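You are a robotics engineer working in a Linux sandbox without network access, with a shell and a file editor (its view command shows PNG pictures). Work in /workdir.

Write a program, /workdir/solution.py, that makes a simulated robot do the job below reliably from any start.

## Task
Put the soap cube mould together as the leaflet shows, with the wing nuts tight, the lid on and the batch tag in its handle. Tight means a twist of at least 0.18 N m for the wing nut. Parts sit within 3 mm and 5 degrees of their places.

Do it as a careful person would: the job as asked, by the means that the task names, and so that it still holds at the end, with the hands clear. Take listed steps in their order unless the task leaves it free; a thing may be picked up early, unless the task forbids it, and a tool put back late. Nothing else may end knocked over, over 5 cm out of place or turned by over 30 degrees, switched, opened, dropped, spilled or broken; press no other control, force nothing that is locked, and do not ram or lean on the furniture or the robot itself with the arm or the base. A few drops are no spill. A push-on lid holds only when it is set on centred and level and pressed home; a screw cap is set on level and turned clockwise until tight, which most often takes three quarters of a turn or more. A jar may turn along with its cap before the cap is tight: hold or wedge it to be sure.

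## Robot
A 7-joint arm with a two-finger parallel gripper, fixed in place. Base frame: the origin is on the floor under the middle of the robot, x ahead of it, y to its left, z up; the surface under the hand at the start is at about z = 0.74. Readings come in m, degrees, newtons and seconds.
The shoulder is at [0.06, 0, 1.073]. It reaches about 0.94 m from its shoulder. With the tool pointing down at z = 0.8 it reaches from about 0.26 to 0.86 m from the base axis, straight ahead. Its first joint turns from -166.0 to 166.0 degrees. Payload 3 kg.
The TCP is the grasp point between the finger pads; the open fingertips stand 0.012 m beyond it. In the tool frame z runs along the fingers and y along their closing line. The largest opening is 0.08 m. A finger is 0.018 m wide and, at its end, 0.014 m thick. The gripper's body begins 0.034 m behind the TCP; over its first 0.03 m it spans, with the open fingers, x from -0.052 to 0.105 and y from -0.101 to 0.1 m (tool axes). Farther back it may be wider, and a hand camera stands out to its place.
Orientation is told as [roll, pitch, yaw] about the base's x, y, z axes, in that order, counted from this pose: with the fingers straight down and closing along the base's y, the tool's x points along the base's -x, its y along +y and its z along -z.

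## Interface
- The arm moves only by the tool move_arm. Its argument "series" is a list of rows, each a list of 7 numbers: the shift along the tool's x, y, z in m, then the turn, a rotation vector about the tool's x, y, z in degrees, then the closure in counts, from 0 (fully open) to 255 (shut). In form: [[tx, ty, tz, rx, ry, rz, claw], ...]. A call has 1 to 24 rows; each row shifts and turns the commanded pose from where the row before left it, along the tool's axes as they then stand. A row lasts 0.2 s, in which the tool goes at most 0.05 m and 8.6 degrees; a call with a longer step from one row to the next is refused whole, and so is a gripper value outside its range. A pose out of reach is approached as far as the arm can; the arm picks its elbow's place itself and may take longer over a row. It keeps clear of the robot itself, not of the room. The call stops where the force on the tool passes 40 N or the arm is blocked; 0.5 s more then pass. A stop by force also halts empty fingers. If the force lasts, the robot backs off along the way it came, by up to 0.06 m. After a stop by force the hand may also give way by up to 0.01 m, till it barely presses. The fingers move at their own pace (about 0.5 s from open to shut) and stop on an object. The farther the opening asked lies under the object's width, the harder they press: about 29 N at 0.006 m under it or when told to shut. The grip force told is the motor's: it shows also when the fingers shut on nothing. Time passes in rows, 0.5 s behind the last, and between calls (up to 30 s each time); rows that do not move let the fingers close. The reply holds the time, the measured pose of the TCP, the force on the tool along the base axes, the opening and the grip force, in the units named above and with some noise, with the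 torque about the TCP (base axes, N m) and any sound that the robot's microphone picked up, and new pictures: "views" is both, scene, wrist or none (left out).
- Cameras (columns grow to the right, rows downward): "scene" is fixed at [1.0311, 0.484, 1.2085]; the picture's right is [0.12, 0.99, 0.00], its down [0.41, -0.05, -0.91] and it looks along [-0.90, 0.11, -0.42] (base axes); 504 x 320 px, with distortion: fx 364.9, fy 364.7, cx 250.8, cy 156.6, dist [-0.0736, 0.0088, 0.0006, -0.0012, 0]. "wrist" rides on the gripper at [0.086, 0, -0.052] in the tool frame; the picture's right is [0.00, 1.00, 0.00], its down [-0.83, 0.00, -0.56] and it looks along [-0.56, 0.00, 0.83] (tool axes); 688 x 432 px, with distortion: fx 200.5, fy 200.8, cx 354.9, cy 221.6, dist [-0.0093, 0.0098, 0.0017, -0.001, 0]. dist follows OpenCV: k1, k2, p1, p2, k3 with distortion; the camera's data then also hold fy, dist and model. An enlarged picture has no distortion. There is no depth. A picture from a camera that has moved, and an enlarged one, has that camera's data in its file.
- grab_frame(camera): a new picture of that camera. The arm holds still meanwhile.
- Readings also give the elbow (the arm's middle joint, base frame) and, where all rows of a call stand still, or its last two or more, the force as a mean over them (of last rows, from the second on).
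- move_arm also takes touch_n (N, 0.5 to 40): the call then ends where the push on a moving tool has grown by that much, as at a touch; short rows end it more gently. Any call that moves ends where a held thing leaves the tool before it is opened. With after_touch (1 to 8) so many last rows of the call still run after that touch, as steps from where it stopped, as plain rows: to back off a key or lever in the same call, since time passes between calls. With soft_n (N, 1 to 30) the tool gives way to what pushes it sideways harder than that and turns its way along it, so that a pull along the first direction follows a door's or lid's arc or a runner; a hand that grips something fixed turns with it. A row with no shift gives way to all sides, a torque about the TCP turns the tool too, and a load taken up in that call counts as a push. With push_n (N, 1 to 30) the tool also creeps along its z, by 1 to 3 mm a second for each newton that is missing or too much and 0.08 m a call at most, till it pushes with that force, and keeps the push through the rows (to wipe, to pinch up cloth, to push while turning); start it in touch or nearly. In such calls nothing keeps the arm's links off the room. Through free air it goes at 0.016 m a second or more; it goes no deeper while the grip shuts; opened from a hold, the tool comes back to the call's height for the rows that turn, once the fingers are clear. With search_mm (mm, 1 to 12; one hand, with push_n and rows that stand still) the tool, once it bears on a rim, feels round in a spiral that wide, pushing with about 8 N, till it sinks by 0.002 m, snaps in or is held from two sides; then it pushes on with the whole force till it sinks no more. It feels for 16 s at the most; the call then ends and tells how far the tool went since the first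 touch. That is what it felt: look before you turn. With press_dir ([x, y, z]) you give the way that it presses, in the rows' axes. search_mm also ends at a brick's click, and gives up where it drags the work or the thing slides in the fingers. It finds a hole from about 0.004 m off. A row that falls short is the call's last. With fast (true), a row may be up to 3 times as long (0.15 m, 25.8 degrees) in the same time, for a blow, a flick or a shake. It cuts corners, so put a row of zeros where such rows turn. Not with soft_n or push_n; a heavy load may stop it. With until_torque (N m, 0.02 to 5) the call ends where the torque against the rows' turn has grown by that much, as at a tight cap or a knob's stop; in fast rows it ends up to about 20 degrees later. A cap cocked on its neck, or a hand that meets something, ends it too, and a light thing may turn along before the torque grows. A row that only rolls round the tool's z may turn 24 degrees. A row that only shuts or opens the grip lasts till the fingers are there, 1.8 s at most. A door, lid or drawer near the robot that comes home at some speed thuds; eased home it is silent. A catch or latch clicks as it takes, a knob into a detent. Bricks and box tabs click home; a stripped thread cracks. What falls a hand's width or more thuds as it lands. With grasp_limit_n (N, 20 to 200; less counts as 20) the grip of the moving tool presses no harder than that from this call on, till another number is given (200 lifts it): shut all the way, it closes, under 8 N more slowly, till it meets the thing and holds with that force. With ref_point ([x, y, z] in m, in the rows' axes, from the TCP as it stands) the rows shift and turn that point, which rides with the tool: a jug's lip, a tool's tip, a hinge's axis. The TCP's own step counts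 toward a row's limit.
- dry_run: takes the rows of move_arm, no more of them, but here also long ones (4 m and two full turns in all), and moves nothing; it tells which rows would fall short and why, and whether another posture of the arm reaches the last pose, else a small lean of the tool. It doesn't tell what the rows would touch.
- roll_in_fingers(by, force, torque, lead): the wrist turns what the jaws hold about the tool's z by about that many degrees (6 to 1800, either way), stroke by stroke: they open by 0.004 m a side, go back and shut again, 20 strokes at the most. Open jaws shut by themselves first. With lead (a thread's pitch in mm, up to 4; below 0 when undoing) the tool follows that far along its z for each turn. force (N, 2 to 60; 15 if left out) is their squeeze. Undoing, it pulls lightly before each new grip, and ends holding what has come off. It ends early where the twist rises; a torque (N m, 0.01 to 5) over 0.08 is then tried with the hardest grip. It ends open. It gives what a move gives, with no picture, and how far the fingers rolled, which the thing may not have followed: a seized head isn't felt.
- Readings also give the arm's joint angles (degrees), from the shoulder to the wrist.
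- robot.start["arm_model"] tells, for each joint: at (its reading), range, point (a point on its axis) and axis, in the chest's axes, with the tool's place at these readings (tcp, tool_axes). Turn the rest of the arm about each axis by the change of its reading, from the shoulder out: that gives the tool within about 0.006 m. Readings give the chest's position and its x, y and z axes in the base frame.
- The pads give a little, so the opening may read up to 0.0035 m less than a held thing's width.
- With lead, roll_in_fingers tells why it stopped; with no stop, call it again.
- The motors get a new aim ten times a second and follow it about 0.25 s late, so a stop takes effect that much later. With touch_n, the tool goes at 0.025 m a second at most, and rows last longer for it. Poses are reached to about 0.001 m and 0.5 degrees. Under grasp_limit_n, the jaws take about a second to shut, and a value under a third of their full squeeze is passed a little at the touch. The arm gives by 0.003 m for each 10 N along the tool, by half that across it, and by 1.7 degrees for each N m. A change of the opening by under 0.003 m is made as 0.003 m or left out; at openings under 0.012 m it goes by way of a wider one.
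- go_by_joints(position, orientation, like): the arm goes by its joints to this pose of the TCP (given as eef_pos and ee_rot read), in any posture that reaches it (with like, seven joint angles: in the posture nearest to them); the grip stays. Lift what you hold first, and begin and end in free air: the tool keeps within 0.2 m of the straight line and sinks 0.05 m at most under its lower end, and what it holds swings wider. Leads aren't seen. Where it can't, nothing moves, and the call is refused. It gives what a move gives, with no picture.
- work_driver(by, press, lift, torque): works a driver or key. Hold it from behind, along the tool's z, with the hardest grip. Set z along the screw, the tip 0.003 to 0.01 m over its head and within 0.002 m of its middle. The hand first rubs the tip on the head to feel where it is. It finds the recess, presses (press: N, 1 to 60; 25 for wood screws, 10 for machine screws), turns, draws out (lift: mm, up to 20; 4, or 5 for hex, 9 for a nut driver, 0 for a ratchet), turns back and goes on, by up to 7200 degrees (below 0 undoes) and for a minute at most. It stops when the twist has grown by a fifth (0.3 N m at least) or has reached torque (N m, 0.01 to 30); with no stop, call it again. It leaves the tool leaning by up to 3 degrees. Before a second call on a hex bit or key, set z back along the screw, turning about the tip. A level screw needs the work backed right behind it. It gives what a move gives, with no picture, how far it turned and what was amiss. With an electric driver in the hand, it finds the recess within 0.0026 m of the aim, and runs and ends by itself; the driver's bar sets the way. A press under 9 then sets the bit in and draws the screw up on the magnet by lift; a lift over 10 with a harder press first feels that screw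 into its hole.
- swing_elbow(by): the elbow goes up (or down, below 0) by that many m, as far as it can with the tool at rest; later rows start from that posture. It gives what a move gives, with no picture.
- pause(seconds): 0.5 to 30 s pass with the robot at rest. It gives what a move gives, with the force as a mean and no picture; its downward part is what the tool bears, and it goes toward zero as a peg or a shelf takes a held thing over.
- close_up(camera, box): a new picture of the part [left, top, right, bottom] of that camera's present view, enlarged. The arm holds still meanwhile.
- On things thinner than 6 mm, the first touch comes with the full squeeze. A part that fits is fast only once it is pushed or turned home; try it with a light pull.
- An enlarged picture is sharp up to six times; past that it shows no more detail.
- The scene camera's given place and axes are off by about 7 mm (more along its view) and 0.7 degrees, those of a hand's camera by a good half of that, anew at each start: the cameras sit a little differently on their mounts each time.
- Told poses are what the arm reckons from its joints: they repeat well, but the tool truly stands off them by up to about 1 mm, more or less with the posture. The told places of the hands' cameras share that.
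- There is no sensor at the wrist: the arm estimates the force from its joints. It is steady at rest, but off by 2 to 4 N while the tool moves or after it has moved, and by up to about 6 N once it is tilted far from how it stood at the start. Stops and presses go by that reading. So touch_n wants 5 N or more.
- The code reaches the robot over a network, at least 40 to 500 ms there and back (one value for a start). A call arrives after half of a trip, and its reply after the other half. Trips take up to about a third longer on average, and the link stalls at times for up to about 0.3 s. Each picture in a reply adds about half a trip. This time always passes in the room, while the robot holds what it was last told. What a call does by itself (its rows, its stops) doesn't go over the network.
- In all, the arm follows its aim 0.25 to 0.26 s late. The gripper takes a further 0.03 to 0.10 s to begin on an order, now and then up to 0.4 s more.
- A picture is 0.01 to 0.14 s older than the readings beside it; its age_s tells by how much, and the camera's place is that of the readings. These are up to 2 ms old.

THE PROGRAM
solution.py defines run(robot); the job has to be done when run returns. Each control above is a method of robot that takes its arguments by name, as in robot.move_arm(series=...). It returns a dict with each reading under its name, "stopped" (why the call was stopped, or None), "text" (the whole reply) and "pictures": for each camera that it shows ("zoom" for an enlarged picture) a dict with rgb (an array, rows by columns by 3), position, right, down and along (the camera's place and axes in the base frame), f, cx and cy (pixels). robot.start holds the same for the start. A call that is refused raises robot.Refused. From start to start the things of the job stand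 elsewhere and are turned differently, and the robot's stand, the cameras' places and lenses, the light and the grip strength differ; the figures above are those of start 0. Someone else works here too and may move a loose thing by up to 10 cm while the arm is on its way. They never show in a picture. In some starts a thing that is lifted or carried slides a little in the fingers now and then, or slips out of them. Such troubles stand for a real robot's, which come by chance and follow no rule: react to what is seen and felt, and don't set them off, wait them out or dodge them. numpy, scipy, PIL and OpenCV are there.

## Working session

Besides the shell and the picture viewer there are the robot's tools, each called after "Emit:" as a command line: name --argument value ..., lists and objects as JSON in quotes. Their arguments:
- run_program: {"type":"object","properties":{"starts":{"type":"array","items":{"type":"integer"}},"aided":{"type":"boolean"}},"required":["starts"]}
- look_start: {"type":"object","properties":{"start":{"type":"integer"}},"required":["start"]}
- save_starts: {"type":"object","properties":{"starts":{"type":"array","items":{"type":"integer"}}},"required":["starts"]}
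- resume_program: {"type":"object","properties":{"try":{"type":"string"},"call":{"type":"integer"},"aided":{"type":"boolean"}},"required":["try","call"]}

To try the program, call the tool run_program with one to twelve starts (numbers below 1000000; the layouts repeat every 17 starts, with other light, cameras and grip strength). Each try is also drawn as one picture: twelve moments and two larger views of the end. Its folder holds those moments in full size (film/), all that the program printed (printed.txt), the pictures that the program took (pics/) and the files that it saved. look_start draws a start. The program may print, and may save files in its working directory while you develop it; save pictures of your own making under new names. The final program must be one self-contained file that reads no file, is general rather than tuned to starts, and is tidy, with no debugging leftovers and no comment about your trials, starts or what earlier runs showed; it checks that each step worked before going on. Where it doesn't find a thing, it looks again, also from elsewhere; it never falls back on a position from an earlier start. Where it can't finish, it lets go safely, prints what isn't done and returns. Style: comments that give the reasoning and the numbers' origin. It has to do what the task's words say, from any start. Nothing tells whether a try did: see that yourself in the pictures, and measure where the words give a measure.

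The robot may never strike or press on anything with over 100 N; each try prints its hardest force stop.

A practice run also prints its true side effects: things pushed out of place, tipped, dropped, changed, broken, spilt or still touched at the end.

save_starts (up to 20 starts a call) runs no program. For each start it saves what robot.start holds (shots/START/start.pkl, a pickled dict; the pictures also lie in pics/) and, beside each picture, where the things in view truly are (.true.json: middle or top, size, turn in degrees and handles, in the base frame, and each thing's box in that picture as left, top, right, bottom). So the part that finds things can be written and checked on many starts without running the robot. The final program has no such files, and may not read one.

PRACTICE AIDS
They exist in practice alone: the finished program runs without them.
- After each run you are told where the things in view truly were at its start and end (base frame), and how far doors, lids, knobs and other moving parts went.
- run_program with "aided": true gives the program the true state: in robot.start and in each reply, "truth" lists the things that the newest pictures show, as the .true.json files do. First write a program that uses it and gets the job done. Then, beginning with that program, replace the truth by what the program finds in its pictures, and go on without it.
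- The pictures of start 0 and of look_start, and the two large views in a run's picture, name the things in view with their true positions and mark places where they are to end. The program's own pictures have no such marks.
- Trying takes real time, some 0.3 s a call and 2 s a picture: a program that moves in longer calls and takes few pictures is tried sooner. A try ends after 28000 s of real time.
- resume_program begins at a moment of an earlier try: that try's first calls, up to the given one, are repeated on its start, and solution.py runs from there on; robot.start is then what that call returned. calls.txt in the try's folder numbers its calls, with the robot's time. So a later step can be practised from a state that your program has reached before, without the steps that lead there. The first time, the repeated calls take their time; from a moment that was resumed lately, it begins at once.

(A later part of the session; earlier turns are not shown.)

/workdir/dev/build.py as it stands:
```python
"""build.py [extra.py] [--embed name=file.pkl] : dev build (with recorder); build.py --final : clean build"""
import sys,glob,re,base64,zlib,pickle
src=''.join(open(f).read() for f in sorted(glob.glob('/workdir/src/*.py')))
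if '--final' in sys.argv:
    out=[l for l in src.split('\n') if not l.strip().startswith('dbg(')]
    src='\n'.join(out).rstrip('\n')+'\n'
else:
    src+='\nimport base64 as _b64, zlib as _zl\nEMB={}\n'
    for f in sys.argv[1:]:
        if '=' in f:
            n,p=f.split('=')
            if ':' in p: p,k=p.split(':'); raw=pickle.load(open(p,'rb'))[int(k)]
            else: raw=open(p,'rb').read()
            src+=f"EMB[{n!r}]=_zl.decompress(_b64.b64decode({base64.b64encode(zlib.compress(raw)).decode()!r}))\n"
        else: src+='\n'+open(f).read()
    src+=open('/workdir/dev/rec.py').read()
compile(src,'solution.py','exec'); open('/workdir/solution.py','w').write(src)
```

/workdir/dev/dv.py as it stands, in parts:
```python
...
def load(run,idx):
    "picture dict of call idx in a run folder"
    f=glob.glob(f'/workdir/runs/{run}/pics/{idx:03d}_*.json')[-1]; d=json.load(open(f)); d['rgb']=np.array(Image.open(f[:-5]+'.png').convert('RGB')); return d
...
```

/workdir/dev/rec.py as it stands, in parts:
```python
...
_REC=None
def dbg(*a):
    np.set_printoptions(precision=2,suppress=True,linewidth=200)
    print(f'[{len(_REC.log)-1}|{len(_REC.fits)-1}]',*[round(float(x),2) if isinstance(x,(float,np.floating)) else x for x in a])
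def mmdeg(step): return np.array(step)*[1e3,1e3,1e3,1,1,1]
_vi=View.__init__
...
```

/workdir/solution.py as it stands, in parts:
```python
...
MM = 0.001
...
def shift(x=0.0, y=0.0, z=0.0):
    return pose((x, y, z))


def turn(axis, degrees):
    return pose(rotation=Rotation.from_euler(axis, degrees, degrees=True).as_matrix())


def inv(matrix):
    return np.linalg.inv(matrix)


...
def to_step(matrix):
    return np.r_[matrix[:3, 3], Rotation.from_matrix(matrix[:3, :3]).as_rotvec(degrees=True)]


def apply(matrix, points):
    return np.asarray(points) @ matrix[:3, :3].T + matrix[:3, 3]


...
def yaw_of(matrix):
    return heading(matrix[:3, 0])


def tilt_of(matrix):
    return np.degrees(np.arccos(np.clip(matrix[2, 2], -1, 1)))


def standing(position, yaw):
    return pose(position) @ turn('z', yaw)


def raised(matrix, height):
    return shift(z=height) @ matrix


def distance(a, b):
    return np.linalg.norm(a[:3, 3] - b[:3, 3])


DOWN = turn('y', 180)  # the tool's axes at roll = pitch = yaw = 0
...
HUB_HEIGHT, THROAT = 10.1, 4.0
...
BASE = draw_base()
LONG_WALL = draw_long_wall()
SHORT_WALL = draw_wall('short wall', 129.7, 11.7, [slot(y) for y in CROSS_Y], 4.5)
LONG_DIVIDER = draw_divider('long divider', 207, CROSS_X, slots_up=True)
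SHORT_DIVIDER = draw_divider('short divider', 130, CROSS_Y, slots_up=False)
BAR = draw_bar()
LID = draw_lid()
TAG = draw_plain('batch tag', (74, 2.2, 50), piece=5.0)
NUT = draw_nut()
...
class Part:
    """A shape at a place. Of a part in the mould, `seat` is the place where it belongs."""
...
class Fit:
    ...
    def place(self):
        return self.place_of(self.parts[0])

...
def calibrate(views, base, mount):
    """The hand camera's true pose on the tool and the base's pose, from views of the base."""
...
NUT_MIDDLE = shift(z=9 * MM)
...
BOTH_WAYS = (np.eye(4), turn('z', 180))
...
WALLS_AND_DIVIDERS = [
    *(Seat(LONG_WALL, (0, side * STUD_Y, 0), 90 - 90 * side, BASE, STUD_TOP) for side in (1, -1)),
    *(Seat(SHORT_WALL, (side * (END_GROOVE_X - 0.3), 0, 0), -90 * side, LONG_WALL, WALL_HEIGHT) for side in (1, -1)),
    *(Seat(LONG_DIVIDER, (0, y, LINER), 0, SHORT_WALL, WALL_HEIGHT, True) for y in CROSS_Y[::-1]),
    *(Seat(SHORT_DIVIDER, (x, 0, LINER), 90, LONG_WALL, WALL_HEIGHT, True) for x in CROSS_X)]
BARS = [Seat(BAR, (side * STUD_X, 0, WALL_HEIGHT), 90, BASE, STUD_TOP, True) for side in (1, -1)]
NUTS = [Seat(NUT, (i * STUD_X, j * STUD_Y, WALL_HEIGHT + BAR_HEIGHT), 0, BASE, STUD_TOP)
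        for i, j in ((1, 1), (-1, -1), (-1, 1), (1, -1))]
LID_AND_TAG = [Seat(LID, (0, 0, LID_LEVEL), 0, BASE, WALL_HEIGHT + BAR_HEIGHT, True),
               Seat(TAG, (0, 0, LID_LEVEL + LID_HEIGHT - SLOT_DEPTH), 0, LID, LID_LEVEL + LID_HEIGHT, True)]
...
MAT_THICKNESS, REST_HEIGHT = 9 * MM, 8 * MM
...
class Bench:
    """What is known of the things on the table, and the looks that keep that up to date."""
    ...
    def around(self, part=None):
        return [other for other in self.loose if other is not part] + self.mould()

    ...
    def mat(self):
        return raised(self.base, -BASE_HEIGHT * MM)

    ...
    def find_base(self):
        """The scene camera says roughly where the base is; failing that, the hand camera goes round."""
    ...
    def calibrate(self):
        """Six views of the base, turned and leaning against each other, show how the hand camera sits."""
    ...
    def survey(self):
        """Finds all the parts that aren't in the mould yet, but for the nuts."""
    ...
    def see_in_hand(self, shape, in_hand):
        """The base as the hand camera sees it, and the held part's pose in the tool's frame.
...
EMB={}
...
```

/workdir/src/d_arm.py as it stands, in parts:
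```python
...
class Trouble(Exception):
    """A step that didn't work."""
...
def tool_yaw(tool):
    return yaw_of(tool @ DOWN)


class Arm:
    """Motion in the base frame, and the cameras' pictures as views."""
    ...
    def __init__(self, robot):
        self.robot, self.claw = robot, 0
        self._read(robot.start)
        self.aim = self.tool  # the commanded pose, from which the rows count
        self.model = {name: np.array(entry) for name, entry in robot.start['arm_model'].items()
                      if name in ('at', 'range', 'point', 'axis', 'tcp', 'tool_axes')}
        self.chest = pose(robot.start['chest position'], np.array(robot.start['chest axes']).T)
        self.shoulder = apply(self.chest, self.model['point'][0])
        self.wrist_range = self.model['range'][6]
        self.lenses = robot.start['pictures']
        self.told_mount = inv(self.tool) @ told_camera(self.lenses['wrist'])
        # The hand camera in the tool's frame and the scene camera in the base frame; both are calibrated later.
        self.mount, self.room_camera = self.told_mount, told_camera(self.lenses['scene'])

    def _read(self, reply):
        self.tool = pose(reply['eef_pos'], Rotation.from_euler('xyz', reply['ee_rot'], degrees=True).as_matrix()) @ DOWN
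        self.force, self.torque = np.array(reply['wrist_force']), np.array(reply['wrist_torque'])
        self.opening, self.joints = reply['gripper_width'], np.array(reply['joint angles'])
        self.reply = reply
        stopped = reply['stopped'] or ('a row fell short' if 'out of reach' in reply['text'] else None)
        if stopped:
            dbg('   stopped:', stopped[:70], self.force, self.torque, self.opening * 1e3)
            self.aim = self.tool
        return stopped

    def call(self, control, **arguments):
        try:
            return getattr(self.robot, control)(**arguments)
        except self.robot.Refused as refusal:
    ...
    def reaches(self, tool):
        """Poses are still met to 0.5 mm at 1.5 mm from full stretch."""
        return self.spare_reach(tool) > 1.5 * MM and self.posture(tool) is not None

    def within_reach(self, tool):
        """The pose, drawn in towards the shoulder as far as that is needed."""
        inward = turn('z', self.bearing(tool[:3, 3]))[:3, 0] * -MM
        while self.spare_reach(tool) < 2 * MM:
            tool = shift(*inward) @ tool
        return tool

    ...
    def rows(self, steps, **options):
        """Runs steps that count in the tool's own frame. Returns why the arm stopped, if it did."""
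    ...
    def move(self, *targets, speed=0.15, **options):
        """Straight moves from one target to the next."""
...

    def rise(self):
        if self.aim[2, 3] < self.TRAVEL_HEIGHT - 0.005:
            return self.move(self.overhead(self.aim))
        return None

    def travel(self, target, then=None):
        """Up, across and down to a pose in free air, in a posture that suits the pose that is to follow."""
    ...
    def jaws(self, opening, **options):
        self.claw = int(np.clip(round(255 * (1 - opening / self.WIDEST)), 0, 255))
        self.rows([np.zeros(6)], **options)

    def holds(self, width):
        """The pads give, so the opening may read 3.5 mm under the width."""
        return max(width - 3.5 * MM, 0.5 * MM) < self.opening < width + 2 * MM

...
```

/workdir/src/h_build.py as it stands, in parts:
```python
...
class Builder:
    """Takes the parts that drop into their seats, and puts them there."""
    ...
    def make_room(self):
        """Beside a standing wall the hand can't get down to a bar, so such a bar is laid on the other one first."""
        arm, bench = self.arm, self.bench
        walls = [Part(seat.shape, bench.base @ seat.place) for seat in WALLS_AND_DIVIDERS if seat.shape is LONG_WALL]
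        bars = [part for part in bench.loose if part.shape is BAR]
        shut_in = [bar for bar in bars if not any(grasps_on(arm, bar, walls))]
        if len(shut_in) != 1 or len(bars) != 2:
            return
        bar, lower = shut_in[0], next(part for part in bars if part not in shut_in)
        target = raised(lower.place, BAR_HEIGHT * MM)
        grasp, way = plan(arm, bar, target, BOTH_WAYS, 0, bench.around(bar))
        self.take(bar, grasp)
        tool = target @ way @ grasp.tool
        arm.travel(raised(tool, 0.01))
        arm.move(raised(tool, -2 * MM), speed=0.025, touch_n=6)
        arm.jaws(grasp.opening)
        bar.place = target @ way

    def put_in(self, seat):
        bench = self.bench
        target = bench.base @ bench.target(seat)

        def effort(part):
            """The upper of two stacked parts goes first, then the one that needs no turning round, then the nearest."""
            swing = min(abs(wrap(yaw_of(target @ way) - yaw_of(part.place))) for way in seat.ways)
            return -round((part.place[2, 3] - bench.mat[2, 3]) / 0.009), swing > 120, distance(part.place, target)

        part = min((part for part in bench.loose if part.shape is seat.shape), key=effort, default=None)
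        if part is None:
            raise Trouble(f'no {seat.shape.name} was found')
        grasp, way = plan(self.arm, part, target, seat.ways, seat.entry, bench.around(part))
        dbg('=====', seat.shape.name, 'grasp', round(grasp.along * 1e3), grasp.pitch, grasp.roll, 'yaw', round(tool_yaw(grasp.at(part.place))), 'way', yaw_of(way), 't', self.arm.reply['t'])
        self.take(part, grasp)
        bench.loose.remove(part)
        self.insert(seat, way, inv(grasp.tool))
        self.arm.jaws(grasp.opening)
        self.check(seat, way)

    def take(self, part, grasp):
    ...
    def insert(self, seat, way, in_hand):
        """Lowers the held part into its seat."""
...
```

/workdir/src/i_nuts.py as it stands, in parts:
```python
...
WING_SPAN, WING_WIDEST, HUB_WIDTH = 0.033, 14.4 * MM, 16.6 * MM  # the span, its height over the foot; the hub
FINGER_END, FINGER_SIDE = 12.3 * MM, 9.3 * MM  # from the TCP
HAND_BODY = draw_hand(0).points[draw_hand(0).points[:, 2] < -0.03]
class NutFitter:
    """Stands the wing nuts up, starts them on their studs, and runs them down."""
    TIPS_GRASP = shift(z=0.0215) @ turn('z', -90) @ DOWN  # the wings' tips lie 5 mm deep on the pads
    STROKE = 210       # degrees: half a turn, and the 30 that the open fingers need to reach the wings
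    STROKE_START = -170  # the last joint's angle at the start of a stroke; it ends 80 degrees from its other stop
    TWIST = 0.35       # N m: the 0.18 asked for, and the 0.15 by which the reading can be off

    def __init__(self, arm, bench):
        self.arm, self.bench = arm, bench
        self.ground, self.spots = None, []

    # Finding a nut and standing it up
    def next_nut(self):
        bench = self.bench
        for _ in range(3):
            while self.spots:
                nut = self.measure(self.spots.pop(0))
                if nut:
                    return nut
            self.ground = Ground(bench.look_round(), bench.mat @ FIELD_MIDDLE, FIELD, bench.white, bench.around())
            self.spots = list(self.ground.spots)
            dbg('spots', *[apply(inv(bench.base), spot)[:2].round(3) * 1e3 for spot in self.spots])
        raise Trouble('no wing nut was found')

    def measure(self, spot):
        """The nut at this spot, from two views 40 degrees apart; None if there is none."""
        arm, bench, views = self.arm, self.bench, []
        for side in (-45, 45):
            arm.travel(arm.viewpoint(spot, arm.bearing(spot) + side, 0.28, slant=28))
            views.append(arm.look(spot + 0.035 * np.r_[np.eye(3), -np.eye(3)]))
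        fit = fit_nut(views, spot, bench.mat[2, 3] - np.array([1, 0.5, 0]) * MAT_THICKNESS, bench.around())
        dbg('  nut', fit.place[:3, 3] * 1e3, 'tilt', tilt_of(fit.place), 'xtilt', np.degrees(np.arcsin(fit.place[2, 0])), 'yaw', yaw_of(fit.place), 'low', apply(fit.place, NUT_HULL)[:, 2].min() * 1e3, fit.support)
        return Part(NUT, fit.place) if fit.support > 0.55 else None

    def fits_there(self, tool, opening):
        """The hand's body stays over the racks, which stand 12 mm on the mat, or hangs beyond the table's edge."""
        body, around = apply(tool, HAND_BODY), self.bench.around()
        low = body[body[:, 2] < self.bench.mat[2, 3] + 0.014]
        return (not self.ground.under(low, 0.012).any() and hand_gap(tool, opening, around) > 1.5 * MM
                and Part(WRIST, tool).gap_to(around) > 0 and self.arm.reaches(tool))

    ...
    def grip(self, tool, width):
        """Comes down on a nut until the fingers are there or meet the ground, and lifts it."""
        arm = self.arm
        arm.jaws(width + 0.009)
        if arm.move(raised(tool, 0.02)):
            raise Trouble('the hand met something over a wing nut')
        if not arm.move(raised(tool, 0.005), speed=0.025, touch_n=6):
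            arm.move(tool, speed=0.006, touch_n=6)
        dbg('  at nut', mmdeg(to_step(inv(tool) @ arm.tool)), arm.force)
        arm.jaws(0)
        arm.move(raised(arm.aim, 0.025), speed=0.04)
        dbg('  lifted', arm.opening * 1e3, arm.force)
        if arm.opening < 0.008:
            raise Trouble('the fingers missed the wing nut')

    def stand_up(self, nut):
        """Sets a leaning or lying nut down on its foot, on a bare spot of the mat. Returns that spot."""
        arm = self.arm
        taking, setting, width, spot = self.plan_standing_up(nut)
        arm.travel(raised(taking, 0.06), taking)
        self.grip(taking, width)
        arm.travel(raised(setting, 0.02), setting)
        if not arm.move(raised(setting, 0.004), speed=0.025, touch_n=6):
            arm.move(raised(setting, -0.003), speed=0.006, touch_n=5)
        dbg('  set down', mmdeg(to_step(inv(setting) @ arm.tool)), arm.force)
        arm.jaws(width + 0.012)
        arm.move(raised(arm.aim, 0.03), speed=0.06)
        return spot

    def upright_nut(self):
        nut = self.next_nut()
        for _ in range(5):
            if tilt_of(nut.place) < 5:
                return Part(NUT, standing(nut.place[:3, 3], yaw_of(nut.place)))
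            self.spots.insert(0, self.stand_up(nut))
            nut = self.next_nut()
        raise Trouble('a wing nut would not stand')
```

```bash
cd /workdir && python3 - <<'E'
p='/workdir/src/i_nuts.py'; s=open(p).read()
s=s.replace("""    TIPS_GRASP = shift(z=0.0215) @ turn('z', -90) @ DOWN  # the wings' tips lie 5 mm deep on the pads
""","")
s=s.replace('''        arm.jaws(0)
        arm.move(raised(arm.aim, 0.025), speed=0.04)
''','''        arm.grip(width + 0.009)
        arm.move(raised(arm.aim, 0.025), speed=0.04)
''').replace("arm.jaws(width + 0.012)","arm.release()")
a=s.index("    def upright_nut")
s=s[:a]+'''    def take(self, grasp):
        """Lifts a nut that stands on its foot with this grasp; any other is first set down that way."""
        arm = self.arm
        for _ in range(6):
            nut = self.next_nut()
            ways = (standing(nut.place[:3, 3], yaw_of(nut.place)) @ way @ grasp for way in BOTH_WAYS)
            tools = [tool for tool in ways if tilt_of(nut.place) < 5 and self.fits_there(tool, WING_SPAN + 0.009)]
            if tools:
                tool = max(tools, key=arm.wrist_room)
                arm.travel(raised(tool, 0.04))
                return self.grip(tool, WING_SPAN)
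            self.spots.insert(0, self.stand_up(nut))
        raise Trouble('a wing nut would not stand')

    # On the stud

    def plan_start(self, stud):
        """The grasp on the wings' tips, and the yaws through which it can turn the nut on this stud.

        At the end of its reach the hand has to lean outward, which leaves less of a turn.
        """
        yaws = self.arm.bearing(stud[:3, 3]) - np.arange(self.STROKE_START, 100, 6)
        for pitch in (0, 8, 12, 16, 20):
            # The tips lie 5 mm deep on the pads.
            grasp = shift(z=WING_WIDEST) @ turn('y', -pitch) @ shift(z=FINGER_END - 5 * MM) @ DOWN
            reached = [yaw for yaw in yaws if self.arm.reaches(standing(stud[:3, 3], yaw) @ shift(z=0.008) @ grasp)]
            if len(reached) > 16:
                return turn('z', -90) @ grasp, reached[0] + 90, reached[-1] + 90
        raise Trouble('a stud is out of reach')

    def start(self, seat):
        """Sets a nut on its stud and turns it in the grip till the thread has taken. Returns the stud and the wings' yaw."""
        arm, bench = self.arm, self.bench
        grasp, first, last = self.plan_start(bench.base @ seat.place)
        dbg('===== nut', seat.place[:2, 3], 'pitch', tilt_of(grasp @ DOWN), 'yaws', first, last, 't', arm.reply['t'])
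        self.take(grasp)
        in_hand = inv(grasp)

        def tool_over(base, height, yaw):
            return standing(apply(base @ seat.place, (0, 0, height)), yaw) @ inv(in_hand)

        arm.travel(tool_over(bench.base, seat.entry + 0.008, first))
        base, in_hand = bench.see_in_hand(NUT, in_hand)
        dbg('  in hand', mmdeg(to_step(grasp @ in_hand)))
        arm.move(tool_over(base, seat.entry + 0.002, first), speed=0.04, rest=1)
        arm.move(tool_over(base, seat.entry - 0.005, first), speed=0.006, touch_n=6)
        dbg('  on stud', mmdeg(to_step(inv(standing((base @ seat.place)[:3, 3], first)) @ arm.tool @ in_hand)), arm.force)
        height = (inv(base @ seat.place) @ arm.tool @ in_hand)[2, 3]
        lead = PITCH * (first - last) / 360
        arm.move(tool_over(base, height - 0.0005, first))
        arm.follow([tool_over(base, height - 0.0005 - lead * part, first + part * (last - first))
                    for part in np.linspace(0, 1, round((first - last) / 7))[1:]], rest=1)
        dbg('  turned ', mmdeg(to_step(inv(standing((base @ seat.place)[:3, 3], last)) @ arm.tool @ in_hand)), arm.force, arm.torque)
        dbg('  pull', arm.move(raised(arm.aim, 0.002), rest=2), mmdeg(to_step(inv(standing((base @ seat.place)[:3, 3], last)) @ arm.tool @ in_hand)), arm.force, arm.move(raised(arm.aim, -0.0015), rest=1))
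        arm.release()
        arm.move(arm.within_reach(raised(arm.aim, 0.03)), speed=0.08)
        return (base @ seat.place)[:3, 3], last

    def run_down(self, stud, wings):
        """Drives the nut with the open fingers astride its hub, as with a key. True once it takes the full twist."""
        arm = self.arm
        bearing = arm.bearing(stud)

        def tool(height, yaw, lean):
            """The tool leans about the height at which it meets the wings."""
            frame = standing(stud + (0, 0, WING_WIDEST), bearing) @ turn('y', -lean)
            return frame @ standing((0, 0, height - WING_WIDEST), yaw - bearing) @ DOWN

        # Down, the fingers end over the seated hub; up, they clear the wings of a nut that has just taken.
        down, up = HUB_HEIGHT * MM + FINGER_END, 0.046
        lean = next((lean for lean in range(15) if arm.reaches(tool(down, bearing, lean))), 15)
        last = bearing - self.STROKE_START - self.STROKE
        yaw = last + 50 + (wings - last - 50) % 180
        arm.travel(tool(up, yaw, lean))
        arm.jaws(HUB_WIDTH + 0.0034)
        tight = False
        for stroke in range(16):
            if arm.move(tool(down, yaw, lean), speed=0.025, touch_n=8):
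                break
            if arm.roll(yaw - last, until_torque=self.TWIST):
                # A stop at speed can be a jolt: the twist is tried again slowly, from clear of the wings.
                arm.roll(-15)
                dbg('  free', arm.torque, tool_yaw(arm.tool))
                tight = bool(arm.roll(48, pace=2, until_torque=self.TWIST))
                dbg('  tight', tight, 'stroke', stroke, 'lean', lean, arm.torque, arm.force, tool_yaw(arm.tool), arm.opening * 1e3)
                break
            yaw = last + self.STROKE
            arm.move(tool(down, last + 5, lean), tool(up, last + 5, lean))
            arm.roll(5 - self.STROKE, rest=1)
        arm.move(arm.aim @ turn('z', -8), arm.aim @ turn('z', -8) @ shift(z=-0.03))
        return tight

    def put_in(self, seat):
        bench = self.bench
        stud, wings = self.start(seat)
        for _ in range(4):
            tight = self.run_down(stud, wings)
            nut = self.measure(stud + NUT_MIDDLE[:3, 3], stud[2] + np.array([0, 0.004, 0.008]))
            if nut is None or np.linalg.norm(nut.place[:2, 3] - stud[:2]) > 0.006 or tilt_of(nut.place) > 10:
                raise Trouble('a wing nut has come off its stud')
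            if tight and nut.place[2, 3] - stud[2] < 1.5 * MM:
                bench.built.append(Part(NUT, standing(seat.place[:3, 3], yaw_of(inv(bench.base) @ nut.place)), seat.place))
                return
            stud, wings = np.r_[nut.place[:2, 3], stud[2]], yaw_of(nut.place)
        raise Trouble('a wing nut would not come tight')
'''
s=s.replace("def measure(self, spot):","def measure(self, spot, levels):").replace("bench.mat[2, 3] - np.array([1, 0.5, 0]) * MAT_THICKNESS, bench.around())","levels, bench.around())")
s=s.replace("self.measure(self.spots.pop(0))","self.measure(self.spots.pop(0), bench.mat[2, 3] - np.array([1, 0.5, 0]) * MAT_THICKNESS)")
s=s.replace("FINGER_END, FINGER_SIDE =","PITCH = 1.25 * MM  # of an M8 thread\nFINGER_END, FINGER_SIDE =")
open(p,'w').write(s)

p='/workdir/src/d_arm.py'; s=open(p).read()
s=s.replace('''    def holds(self, width):''','''    def grip(self, opening):
        """Shuts the jaws, and keeps in mind where the load came from and how wide they were."""
        self.jaws(0)
        self.load = self.aim, opening

    def release(self):
        _, opening = self.load
        self.load = None
        self.jaws(opening)

    def holds(self, width):''')
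s=s.replace("self.robot, self.claw = robot, 0","self.robot, self.claw, self.load = robot, 0, None")
s=s.replace('''    def rise(self):''','''    def roll(self, degrees, pace=23.5, rest=0, **options):
        """Turns about the tool's own axis, clockwise from above, by `pace` degrees a row at the most."""
        count = int(np.ceil(abs(degrees) / pace))
        return self.rows([np.r_[np.zeros(5), degrees / count]] * count + [np.zeros(6)] * rest, **options)

    def rise(self):''')
s=s.replace('''            if stopped:
                return stopped
        return None

    def follow''','''            if stopped:
                return stopped
        # The arm leaves out very small steps, so over many calls it strays from the reckoned aim.
        if self.load is None and not np.any(steps[-1]) and distance(self.aim, self.tool) > 0.8 * MM:
            self.aim = self.tool
        return None

    def follow''')
open(p,'w').write(s)
p='/workdir/src/h_build.py'; s=open(p).read()
s=s.replace("        arm.jaws(0)\n","        arm.grip(grasp.opening)\n").replace("        arm.jaws(grasp.opening)\n        bar.place","        arm.release()\n        bar.place").replace("self.arm.jaws(grasp.opening)\n        self.check","self.arm.release()\n        self.check")
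open(p,'w').write(s)
E
cat > src/z_run.py <<'E'


# ------------------------------------------------------------------------------------------- the job

def let_go(arm):
    """Puts what the hand holds back where it came from, and takes the hand up."""
    if arm.load is not None:
        taken_at, _ = arm.load
        if arm.opening > 0.5 * MM:
            with contextlib.suppress(Trouble):
                arm.travel(arm.within_reach(raised(taken_at, 0.025)), taken_at)
                arm.move(raised(taken_at, -0.003), speed=0.02, touch_n=8)
        arm.release()
    arm.rise()


def work(arm, bench, todo):
    builder, nut_fitter = Builder(arm, bench), NutFitter(arm, bench)
    failures = 0
    while todo:
        seat = todo[0]
        dbg(save_state(arm, bench, todo))
        try:
            if seat.shape is LONG_WALL:
                builder.make_room()
            (nut_fitter if seat.shape is NUT else builder).put_in(seat)
        except Trouble as trouble:
            failures += 1
            if failures > 3:
                raise
            print(f'{trouble}; looking again')
            let_go(arm)
            bench.survey()
        else:
            failures = 0
            todo.pop(0)


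def run(robot):
    arm = Arm(robot)
    bench = Bench(arm)
    todo = [*WALLS_AND_DIVIDERS, *BARS, *NUTS, *LID_AND_TAG]
    try:
        bench.find_base()
        bench.calibrate()
        bench.survey()
        work(arm, bench, todo)
    except Trouble as trouble:
        print(f'Stopped: {trouble}. Not done: {", ".join(seat.shape.name for seat in todo)}.')
    with contextlib.suppress(Trouble):
        let_go(arm)
E
cat >> dev/rec.py <<'E'
def save_state(arm,bench,todo):
    _STATES[len(_REC.log)-1]=_pk.dumps(dict(mount=arm.mount,room=arm.room_camera,base=bench.base,white=bench.white,built=[(p.shape.name,p.place,p.seat) for p in bench.built],loose=[(p.shape.name,p.place) for p in bench.loose],left=len(todo),claw=arm.claw))
    _pk.dump(_STATES,open('states.pkl','wb')); return _QUIET
_STATES={}; _QUIET=object()
E
python3 - <<'E'
p='/workdir/dev/rec.py'; s=open(p).read()
s=s.replace("""    print(f'[{len(_REC.log)-1}|{len(_REC.fits)-1}]',*[round(float(x),2) if isinstance(x,(float,np.floating)) else x for x in a])
""","""    if a and a[0] is _QUIET: return
    with open('dbg.txt','a') as f: print(f'[{len(_REC.log)-1}|{len(_REC.fits)-1}]',*[round(float(x),2) if isinstance(x,(float,np.floating)) else x for x in a],file=f)
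""")
s=s.replace("def mmdeg","_print=print\ndef print(*a,**k):\n    _print(*a,**k)\n    if 'file' not in k: dbg('PRINT',*a)\ndef mmdeg")
open(p,'w').write(s)
E
cat > dev/x_boot.py <<'E'
def boot(robot):
    st=_pk.loads(EMB['start']); now=robot.start
    robot.start=st; 
    for p,sh in zip(('wrist','scene'),((432,688,3),(320,504,3))): st['pictures'][p]['rgb']=np.zeros(sh)
    arm=Arm(robot); arm._read(now); arm.aim=arm.tool
    d=_pk.loads(EMB['state']); arm.mount,arm.room_camera,arm.claw=d['mount'],d['room'],d['claw']
    S={s.name:s for s in (BASE,LONG_WALL,SHORT_WALL,LONG_DIVIDER,SHORT_DIVIDER,BAR,LID,TAG,NUT)}
    bench=Bench(arm); bench.base=d['base']; bench.white=d['white']; bench.built=[Part(S[n],p,s) for n,p,s in d['built']]; bench.loose=[Part(S[n],p) for n,p in d['loose']]
    return arm,bench,[*WALLS_AND_DIVIDERS,*BARS,*NUTS,*LID_AND_TAG][-d['left']:]
def run(robot):
    arm,bench,todo=boot(robot)
    try: work(arm,bench,todo)
    except Trouble as e: print('Stopped',e,len(todo))
    let_go(arm)
E
cat > dev/resume.py <<'E'
"""resume.py RUN CALL [extra.py] : builds a solution that goes on from a saved state (CALL must be a key of states.pkl; without CALL lists them)"""
import sys,glob,pickle,subprocess
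d=sorted(glob.glob(f'/workdir/runs/{sys.argv[1]}*'))[0]; S=pickle.load(open(d+'/states.pkl','rb'))
if len(sys.argv)<3: print({k:pickle.loads(v)['left'] for k,v in S.items()}); sys.exit()
pickle.dump(pickle.load(open(d+'/rec.pkl','rb'))[0][2],open('/tmp/st.pkl','wb'))
subprocess.run(['python3','/workdir/dev/build.py','start=/tmp/st.pkl',f'state={d}/states.pkl:{sys.argv[2]}','/workdir/dev/x_boot.py',*sys.argv[3:]])
E
python3 dev/build.py && python3 -c "import solution" && python3 -m pyflakes solution.py 2>/dev/null | head
```

```text
(no output)
```

Emit:
run_program --starts '[0,3,14,16]'

```text
start 0: the program ran to its end; ended at 2484 s after 1284 calls; force stops 0; side effects: none; picture: runs/021_start0/film.png
truly, at the start (base frame, m): cube mould base middle [0.165, 0.67, 0.793], turned 0.0 degrees; long mould wall middle [-0.115, 0.565, 0.774], turned 0.0 degrees; short mould wall middle [0.52, 0.605, 0.774], turned -90.0 degrees; long divider middle [0.46, 0.75, 0.771], turned 0.0 degrees; clamp bar middle [0.165, 0.535, 0.762], turned 90.0 degrees; long mould wall middle [-0.115, 0.51, 0.774], turned 180.0 degrees; short mould wall middle [0.565, 0.605, 0.774], turned 90.0 degrees; long divider middle [0.46, 0.708, 0.771], turned 0.0 degrees; clamp bar middle [0.165, 0.473, 0.762], turned 90.0 degrees; short divider middle [0.35, 0.605, 0.771], turned 90.0 degrees; short divider middle [0.391, 0.605, 0.771], turned 90.0 degrees; short divider middle [0.432, 0.605, 0.771], turned 90.0 degrees; short divider middle [0.473, 0.605, 0.771], turned 90.0 degrees; mould lid middle [-0.167, 0.719, 0.767], turned 18.0 degrees; batch tag middle [0.535, 0.49, 0.774], turned 0.0 degrees; wing nut middle [0.452, 0.469, 0.758], turned 166.0 degrees
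truly, at the end (base frame, m): cube mould base middle [0.165, 0.673, 0.793], turned -1.0 degrees; long mould wall middle [0.166, 0.743, 0.794], turned -1.0 degrees; short mould wall middle [0.271, 0.671, 0.794], turned -91.0 degrees; long divider middle [0.165, 0.653, 0.791], turned -1.0 degrees; clamp bar middle [0.29, 0.671, 0.824], turned -1.0 degrees; long mould wall middle [0.164, 0.602, 0.794], turned 179.0 degrees; short mould wall middle [0.059, 0.675, 0.794], turned 89.0 degrees; long divider middle [0.166, 0.694, 0.791], turned -1.0 degrees; clamp bar middle [0.04, 0.674, 0.824], turned -1.0 degrees; short divider middle [0.104, 0.675, 0.791], turned 89.0 degrees; short divider middle [0.145, 0.674, 0.791], turned 89.0 degrees; short divider middle [0.185, 0.673, 0.791], turned 89.0 degrees; short divider middle [0.226, 0.673, 0.791], turned 89.0 degrees; mould lid middle [-0.167, 0.719, 0.767], turned 18.0 degrees; batch tag middle [0.535, 0.49, 0.774], turned 0.0 degrees; wing nut middle [0.042, 0.745, 0.838], turned -28.0 degrees
the fingers missed the wing nut; looking again
the hand finds no room at a wing nut; looking again
the hand finds no room at a wing nut; looking again
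Stopped: the hand finds no room at a wing nut. Not done: wing nut, lid, batch tag.
real s 3046 cpu 787

start 3: the program ran to its end; ended at 2652 s after 1279 calls; force stops 0; side effects: none; picture: runs/021_start3/film.png
truly, at the start (base frame, m): cube mould base middle [0.116, 0.678, 0.793], turned -1.0 degrees; long mould wall middle [-0.166, 0.579, 0.774], turned -1.0 degrees; short mould wall middle [0.469, 0.605, 0.774], turned -91.0 degrees; long divider middle [0.413, 0.752, 0.771], turned -1.0 degrees; clamp bar middle [0.113, 0.543, 0.762], turned 89.0 degrees; long mould wall middle [-0.21, 0.469, 0.774], turned 171.0 degrees; short mould wall middle [0.515, 0.604, 0.774], turned 89.0 degrees; long divider middle [0.412, 0.71, 0.771], turned -1.0 degrees; clamp bar middle [0.112, 0.481, 0.762], turned 89.0 degrees; short divider middle [0.299, 0.609, 0.771], turned 89.0 degrees; short divider middle [0.34, 0.608, 0.771], turned 89.0 degrees; short divider middle [0.381, 0.607, 0.771], turned 89.0 degrees; short divider middle [0.422, 0.606, 0.771], turned 89.0 degrees; mould lid middle [-0.188, 0.718, 0.767], turned -179.0 degrees; batch tag middle [0.482, 0.49, 0.774], turned -1.0 degrees; wing nut middle [0.247, 0.5, 0.758], turned 89.0 degrees
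truly, at the end (base frame, m): cube mould base middle [0.116, 0.678, 0.793], turned -2.0 degrees; long mould wall middle [0.118, 0.748, 0.794], turned -2.0 degrees; short mould wall middle [0.222, 0.675, 0.794], turned -92.0 degrees; long divider middle [0.115, 0.657, 0.791], turned -1.0 degrees; clamp bar middle [0.241, 0.673, 0.824], turned 178.0 degrees; long mould wall middle [0.114, 0.608, 0.794], turned 178.0 degrees; short mould wall middle [0.01, 0.681, 0.794], turned 88.0 degrees; long divider middle [0.117, 0.698, 0.791], turned -1.0 degrees; clamp bar middle [-0.008, 0.681, 0.824], turned 178.0 degrees; short divider middle [0.055, 0.68, 0.791], turned -92.0 degrees; short divider middle [0.095, 0.679, 0.791], turned 88.0 degrees; short divider middle [0.136, 0.677, 0.791], turned 88.0 degrees; short divider middle [0.176, 0.677, 0.791], turned 88.0 degrees; mould lid middle [-0.188, 0.718, 0.767], turned -179.0 degrees; batch tag middle [0.482, 0.49, 0.774], turned -1.0 degrees; wing nut middle [0.29, 0.509, 0.758], turned 142.0 degrees
the short wall would not go in; looking again
the hand finds no room at a wing nut; looking again
the hand finds no room at a wing nut; looking again
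the hand finds no room at a wing nut; looking again
the hand finds no room at a wing nut; looking again
Stopped: the hand finds no room at a wing nut. Not done: wing nut, wing nut, lid, batch tag.
real s 3206 cpu 703

start 14: the program ran to its end; ended at 377 s after 219 calls; force stops 0; side effects: none; picture: runs/021_start14/film.png
truly, at the start (base frame, m): cube mould base middle [0.165, 0.72, 0.793], turned 0.0 degrees; long mould wall middle [-0.115, 0.615, 0.774], turned 0.0 degrees; short mould wall middle [0.52, 0.655, 0.774], turned -90.0 degrees; long divider middle [0.46, 0.8, 0.771], turned 0.0 degrees; clamp bar middle [0.165, 0.585, 0.762], turned 90.0 degrees; long mould wall middle [-0.115, 0.56, 0.774], turned 180.0 degrees; short mould wall middle [0.565, 0.655, 0.774], turned 90.0 degrees; long divider middle [0.46, 0.758, 0.771], turned 0.0 degrees; clamp bar middle [0.165, 0.523, 0.762], turned 90.0 degrees; short divider middle [0.35, 0.655, 0.771], turned 90.0 degrees; short divider middle [0.391, 0.655, 0.771], turned 90.0 degrees; short divider middle [0.432, 0.655, 0.771], turned 90.0 degrees; short divider middle [0.473, 0.655, 0.771], turned 90.0 degrees; mould lid middle [-0.19, 0.776, 0.767], turned 131.0 degrees; batch tag middle [0.535, 0.54, 0.774], turned 0.0 degrees; wing nut middle [0.3, 0.545, 0.758], turned 90.0 degrees
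truly, at the end (base frame, m): cube mould base middle [0.165, 0.719, 0.793], turned 0.0 degrees; long mould wall middle [0.166, 0.79, 0.794], turned 0.0 degrees; short mould wall middle [0.271, 0.718, 0.794], turned -90.0 degrees; long divider middle [0.46, 0.8, 0.771], turned 0.0 degrees; clamp bar middle [0.165, 0.523, 0.772], turned 90.0 degrees; long mould wall middle [0.164, 0.649, 0.794], turned 180.0 degrees; short mould wall middle [0.059, 0.721, 0.794], turned 89.0 degrees; long divider middle [0.165, 0.74, 0.791], turned -1.0 degrees; clamp bar middle [0.165, 0.523, 0.762], turned 90.0 degrees; short divider middle [0.35, 0.655, 0.771], turned 90.0 degrees; short divider middle [0.391, 0.655, 0.771], turned 90.0 degrees; short divider middle [0.432, 0.655, 0.771], turned 90.0 degrees; short divider middle [0.473, 0.655, 0.771], turned 90.0 degrees; mould lid middle [-0.19, 0.776, 0.767], turned 131.0 degrees; batch tag middle [0.535, 0.54, 0.774], turned 0.0 degrees; wing nut middle [0.3, 0.545, 0.758], turned 90.0 degrees
the fingers met something beside the long divider; looking again
no grasp on the long divider is within reach; looking again
no grasp on the long divider is within reach; looking again
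Stopped: no grasp on the long divider is within reach. Not done: long divider, short divider, short divider, short divider, short divider, clamp bar, clamp bar, wing nut, wing nut, wing nut, wing nut, lid, batch tag.
real s 569 cpu 77

start 16: the program ran to its end; ended at 1730 s after 885 calls; force stops 0; side effects: none; picture: runs/021_start16/film.png
truly, at the start (base frame, m): cube mould base middle [0.215, 0.67, 0.793], turned 0.0 degrees; long mould wall middle [-0.151, 0.554, 0.774], turned -3.0 degrees; short mould wall middle [0.57, 0.605, 0.774], turned -90.0 degrees; long divider middle [0.51, 0.75, 0.771], turned 0.0 degrees; clamp bar middle [0.215, 0.535, 0.762], turned 90.0 degrees; long mould wall middle [-0.149, 0.477, 0.774], turned -10.0 degrees; short mould wall middle [0.615, 0.605, 0.774], turned 90.0 degrees; long divider middle [0.51, 0.708, 0.771], turned 0.0 degrees; clamp bar middle [0.215, 0.473, 0.762], turned 90.0 degrees; short divider middle [0.4, 0.605, 0.771], turned 90.0 degrees; short divider middle [0.441, 0.605, 0.771], turned 90.0 degrees; short divider middle [0.482, 0.605, 0.771], turned 90.0 degrees; short divider middle [0.523, 0.605, 0.771], turned 90.0 degrees; mould lid middle [-0.14, 0.731, 0.767], turned -53.0 degrees; batch tag middle [0.585, 0.49, 0.774], turned 0.0 degrees; wing nut middle [0.641, 0.42, 0.747], turned 5.0 degrees
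truly, at the end (base frame, m): cube mould base middle [0.215, 0.666, 0.793], turned -2.0 degrees; long mould wall middle [0.217, 0.737, 0.794], turned -2.0 degrees; short mould wall middle [0.321, 0.665, 0.794], turned -92.0 degrees; long divider middle [0.214, 0.647, 0.791], turned -2.0 degrees; clamp bar middle [0.34, 0.663, 0.824], turned 178.0 degrees; long mould wall middle [0.213, 0.597, 0.794], turned 178.0 degrees; short mould wall middle [0.11, 0.671, 0.794], turned 88.0 degrees; long divider middle [0.216, 0.688, 0.791], turned -2.0 degrees; clamp bar middle [0.091, 0.67, 0.824], turned 178.0 degrees; short divider middle [0.154, 0.669, 0.791], turned -92.0 degrees; short divider middle [0.195, 0.668, 0.791], turned 88.0 degrees; short divider middle [0.236, 0.667, 0.791], turned 88.0 degrees; short divider middle [0.276, 0.666, 0.791], turned 88.0 degrees; mould lid middle [-0.14, 0.731, 0.767], turned -53.0 degrees; batch tag middle [0.585, 0.49, 0.774], turned 0.0 degrees; wing nut middle [0.341, 0.732, 0.838], turned 127.0 degrees
the hand finds no room at a wing nut; looking again
the hand finds no room at a wing nut; looking again
the hand finds no room at a wing nut; looking again
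the hand finds no room at a wing nut; looking again
Stopped: the hand finds no room at a wing nut. Not done: wing nut, wing nut, lid, batch tag.
real s 2262 cpu 427
```

```bash
cd /workdir && wc -l src/*.py && ls runs | tail -8
```

```text
   94 src/a_head.py
  262 src/b_shapes.py
  260 src/c_vision.py
  223 src/d_arm.py
  180 src/e_find.py
   93 src/f_plan.py
  161 src/g_bench.py
  102 src/h_build.py
  222 src/i_nuts.py
   51 src/z_run.py
 1648 total
019_start0
020_start0
020_start14
020_start3
021_start0
021_start14
021_start16
021_start3
```

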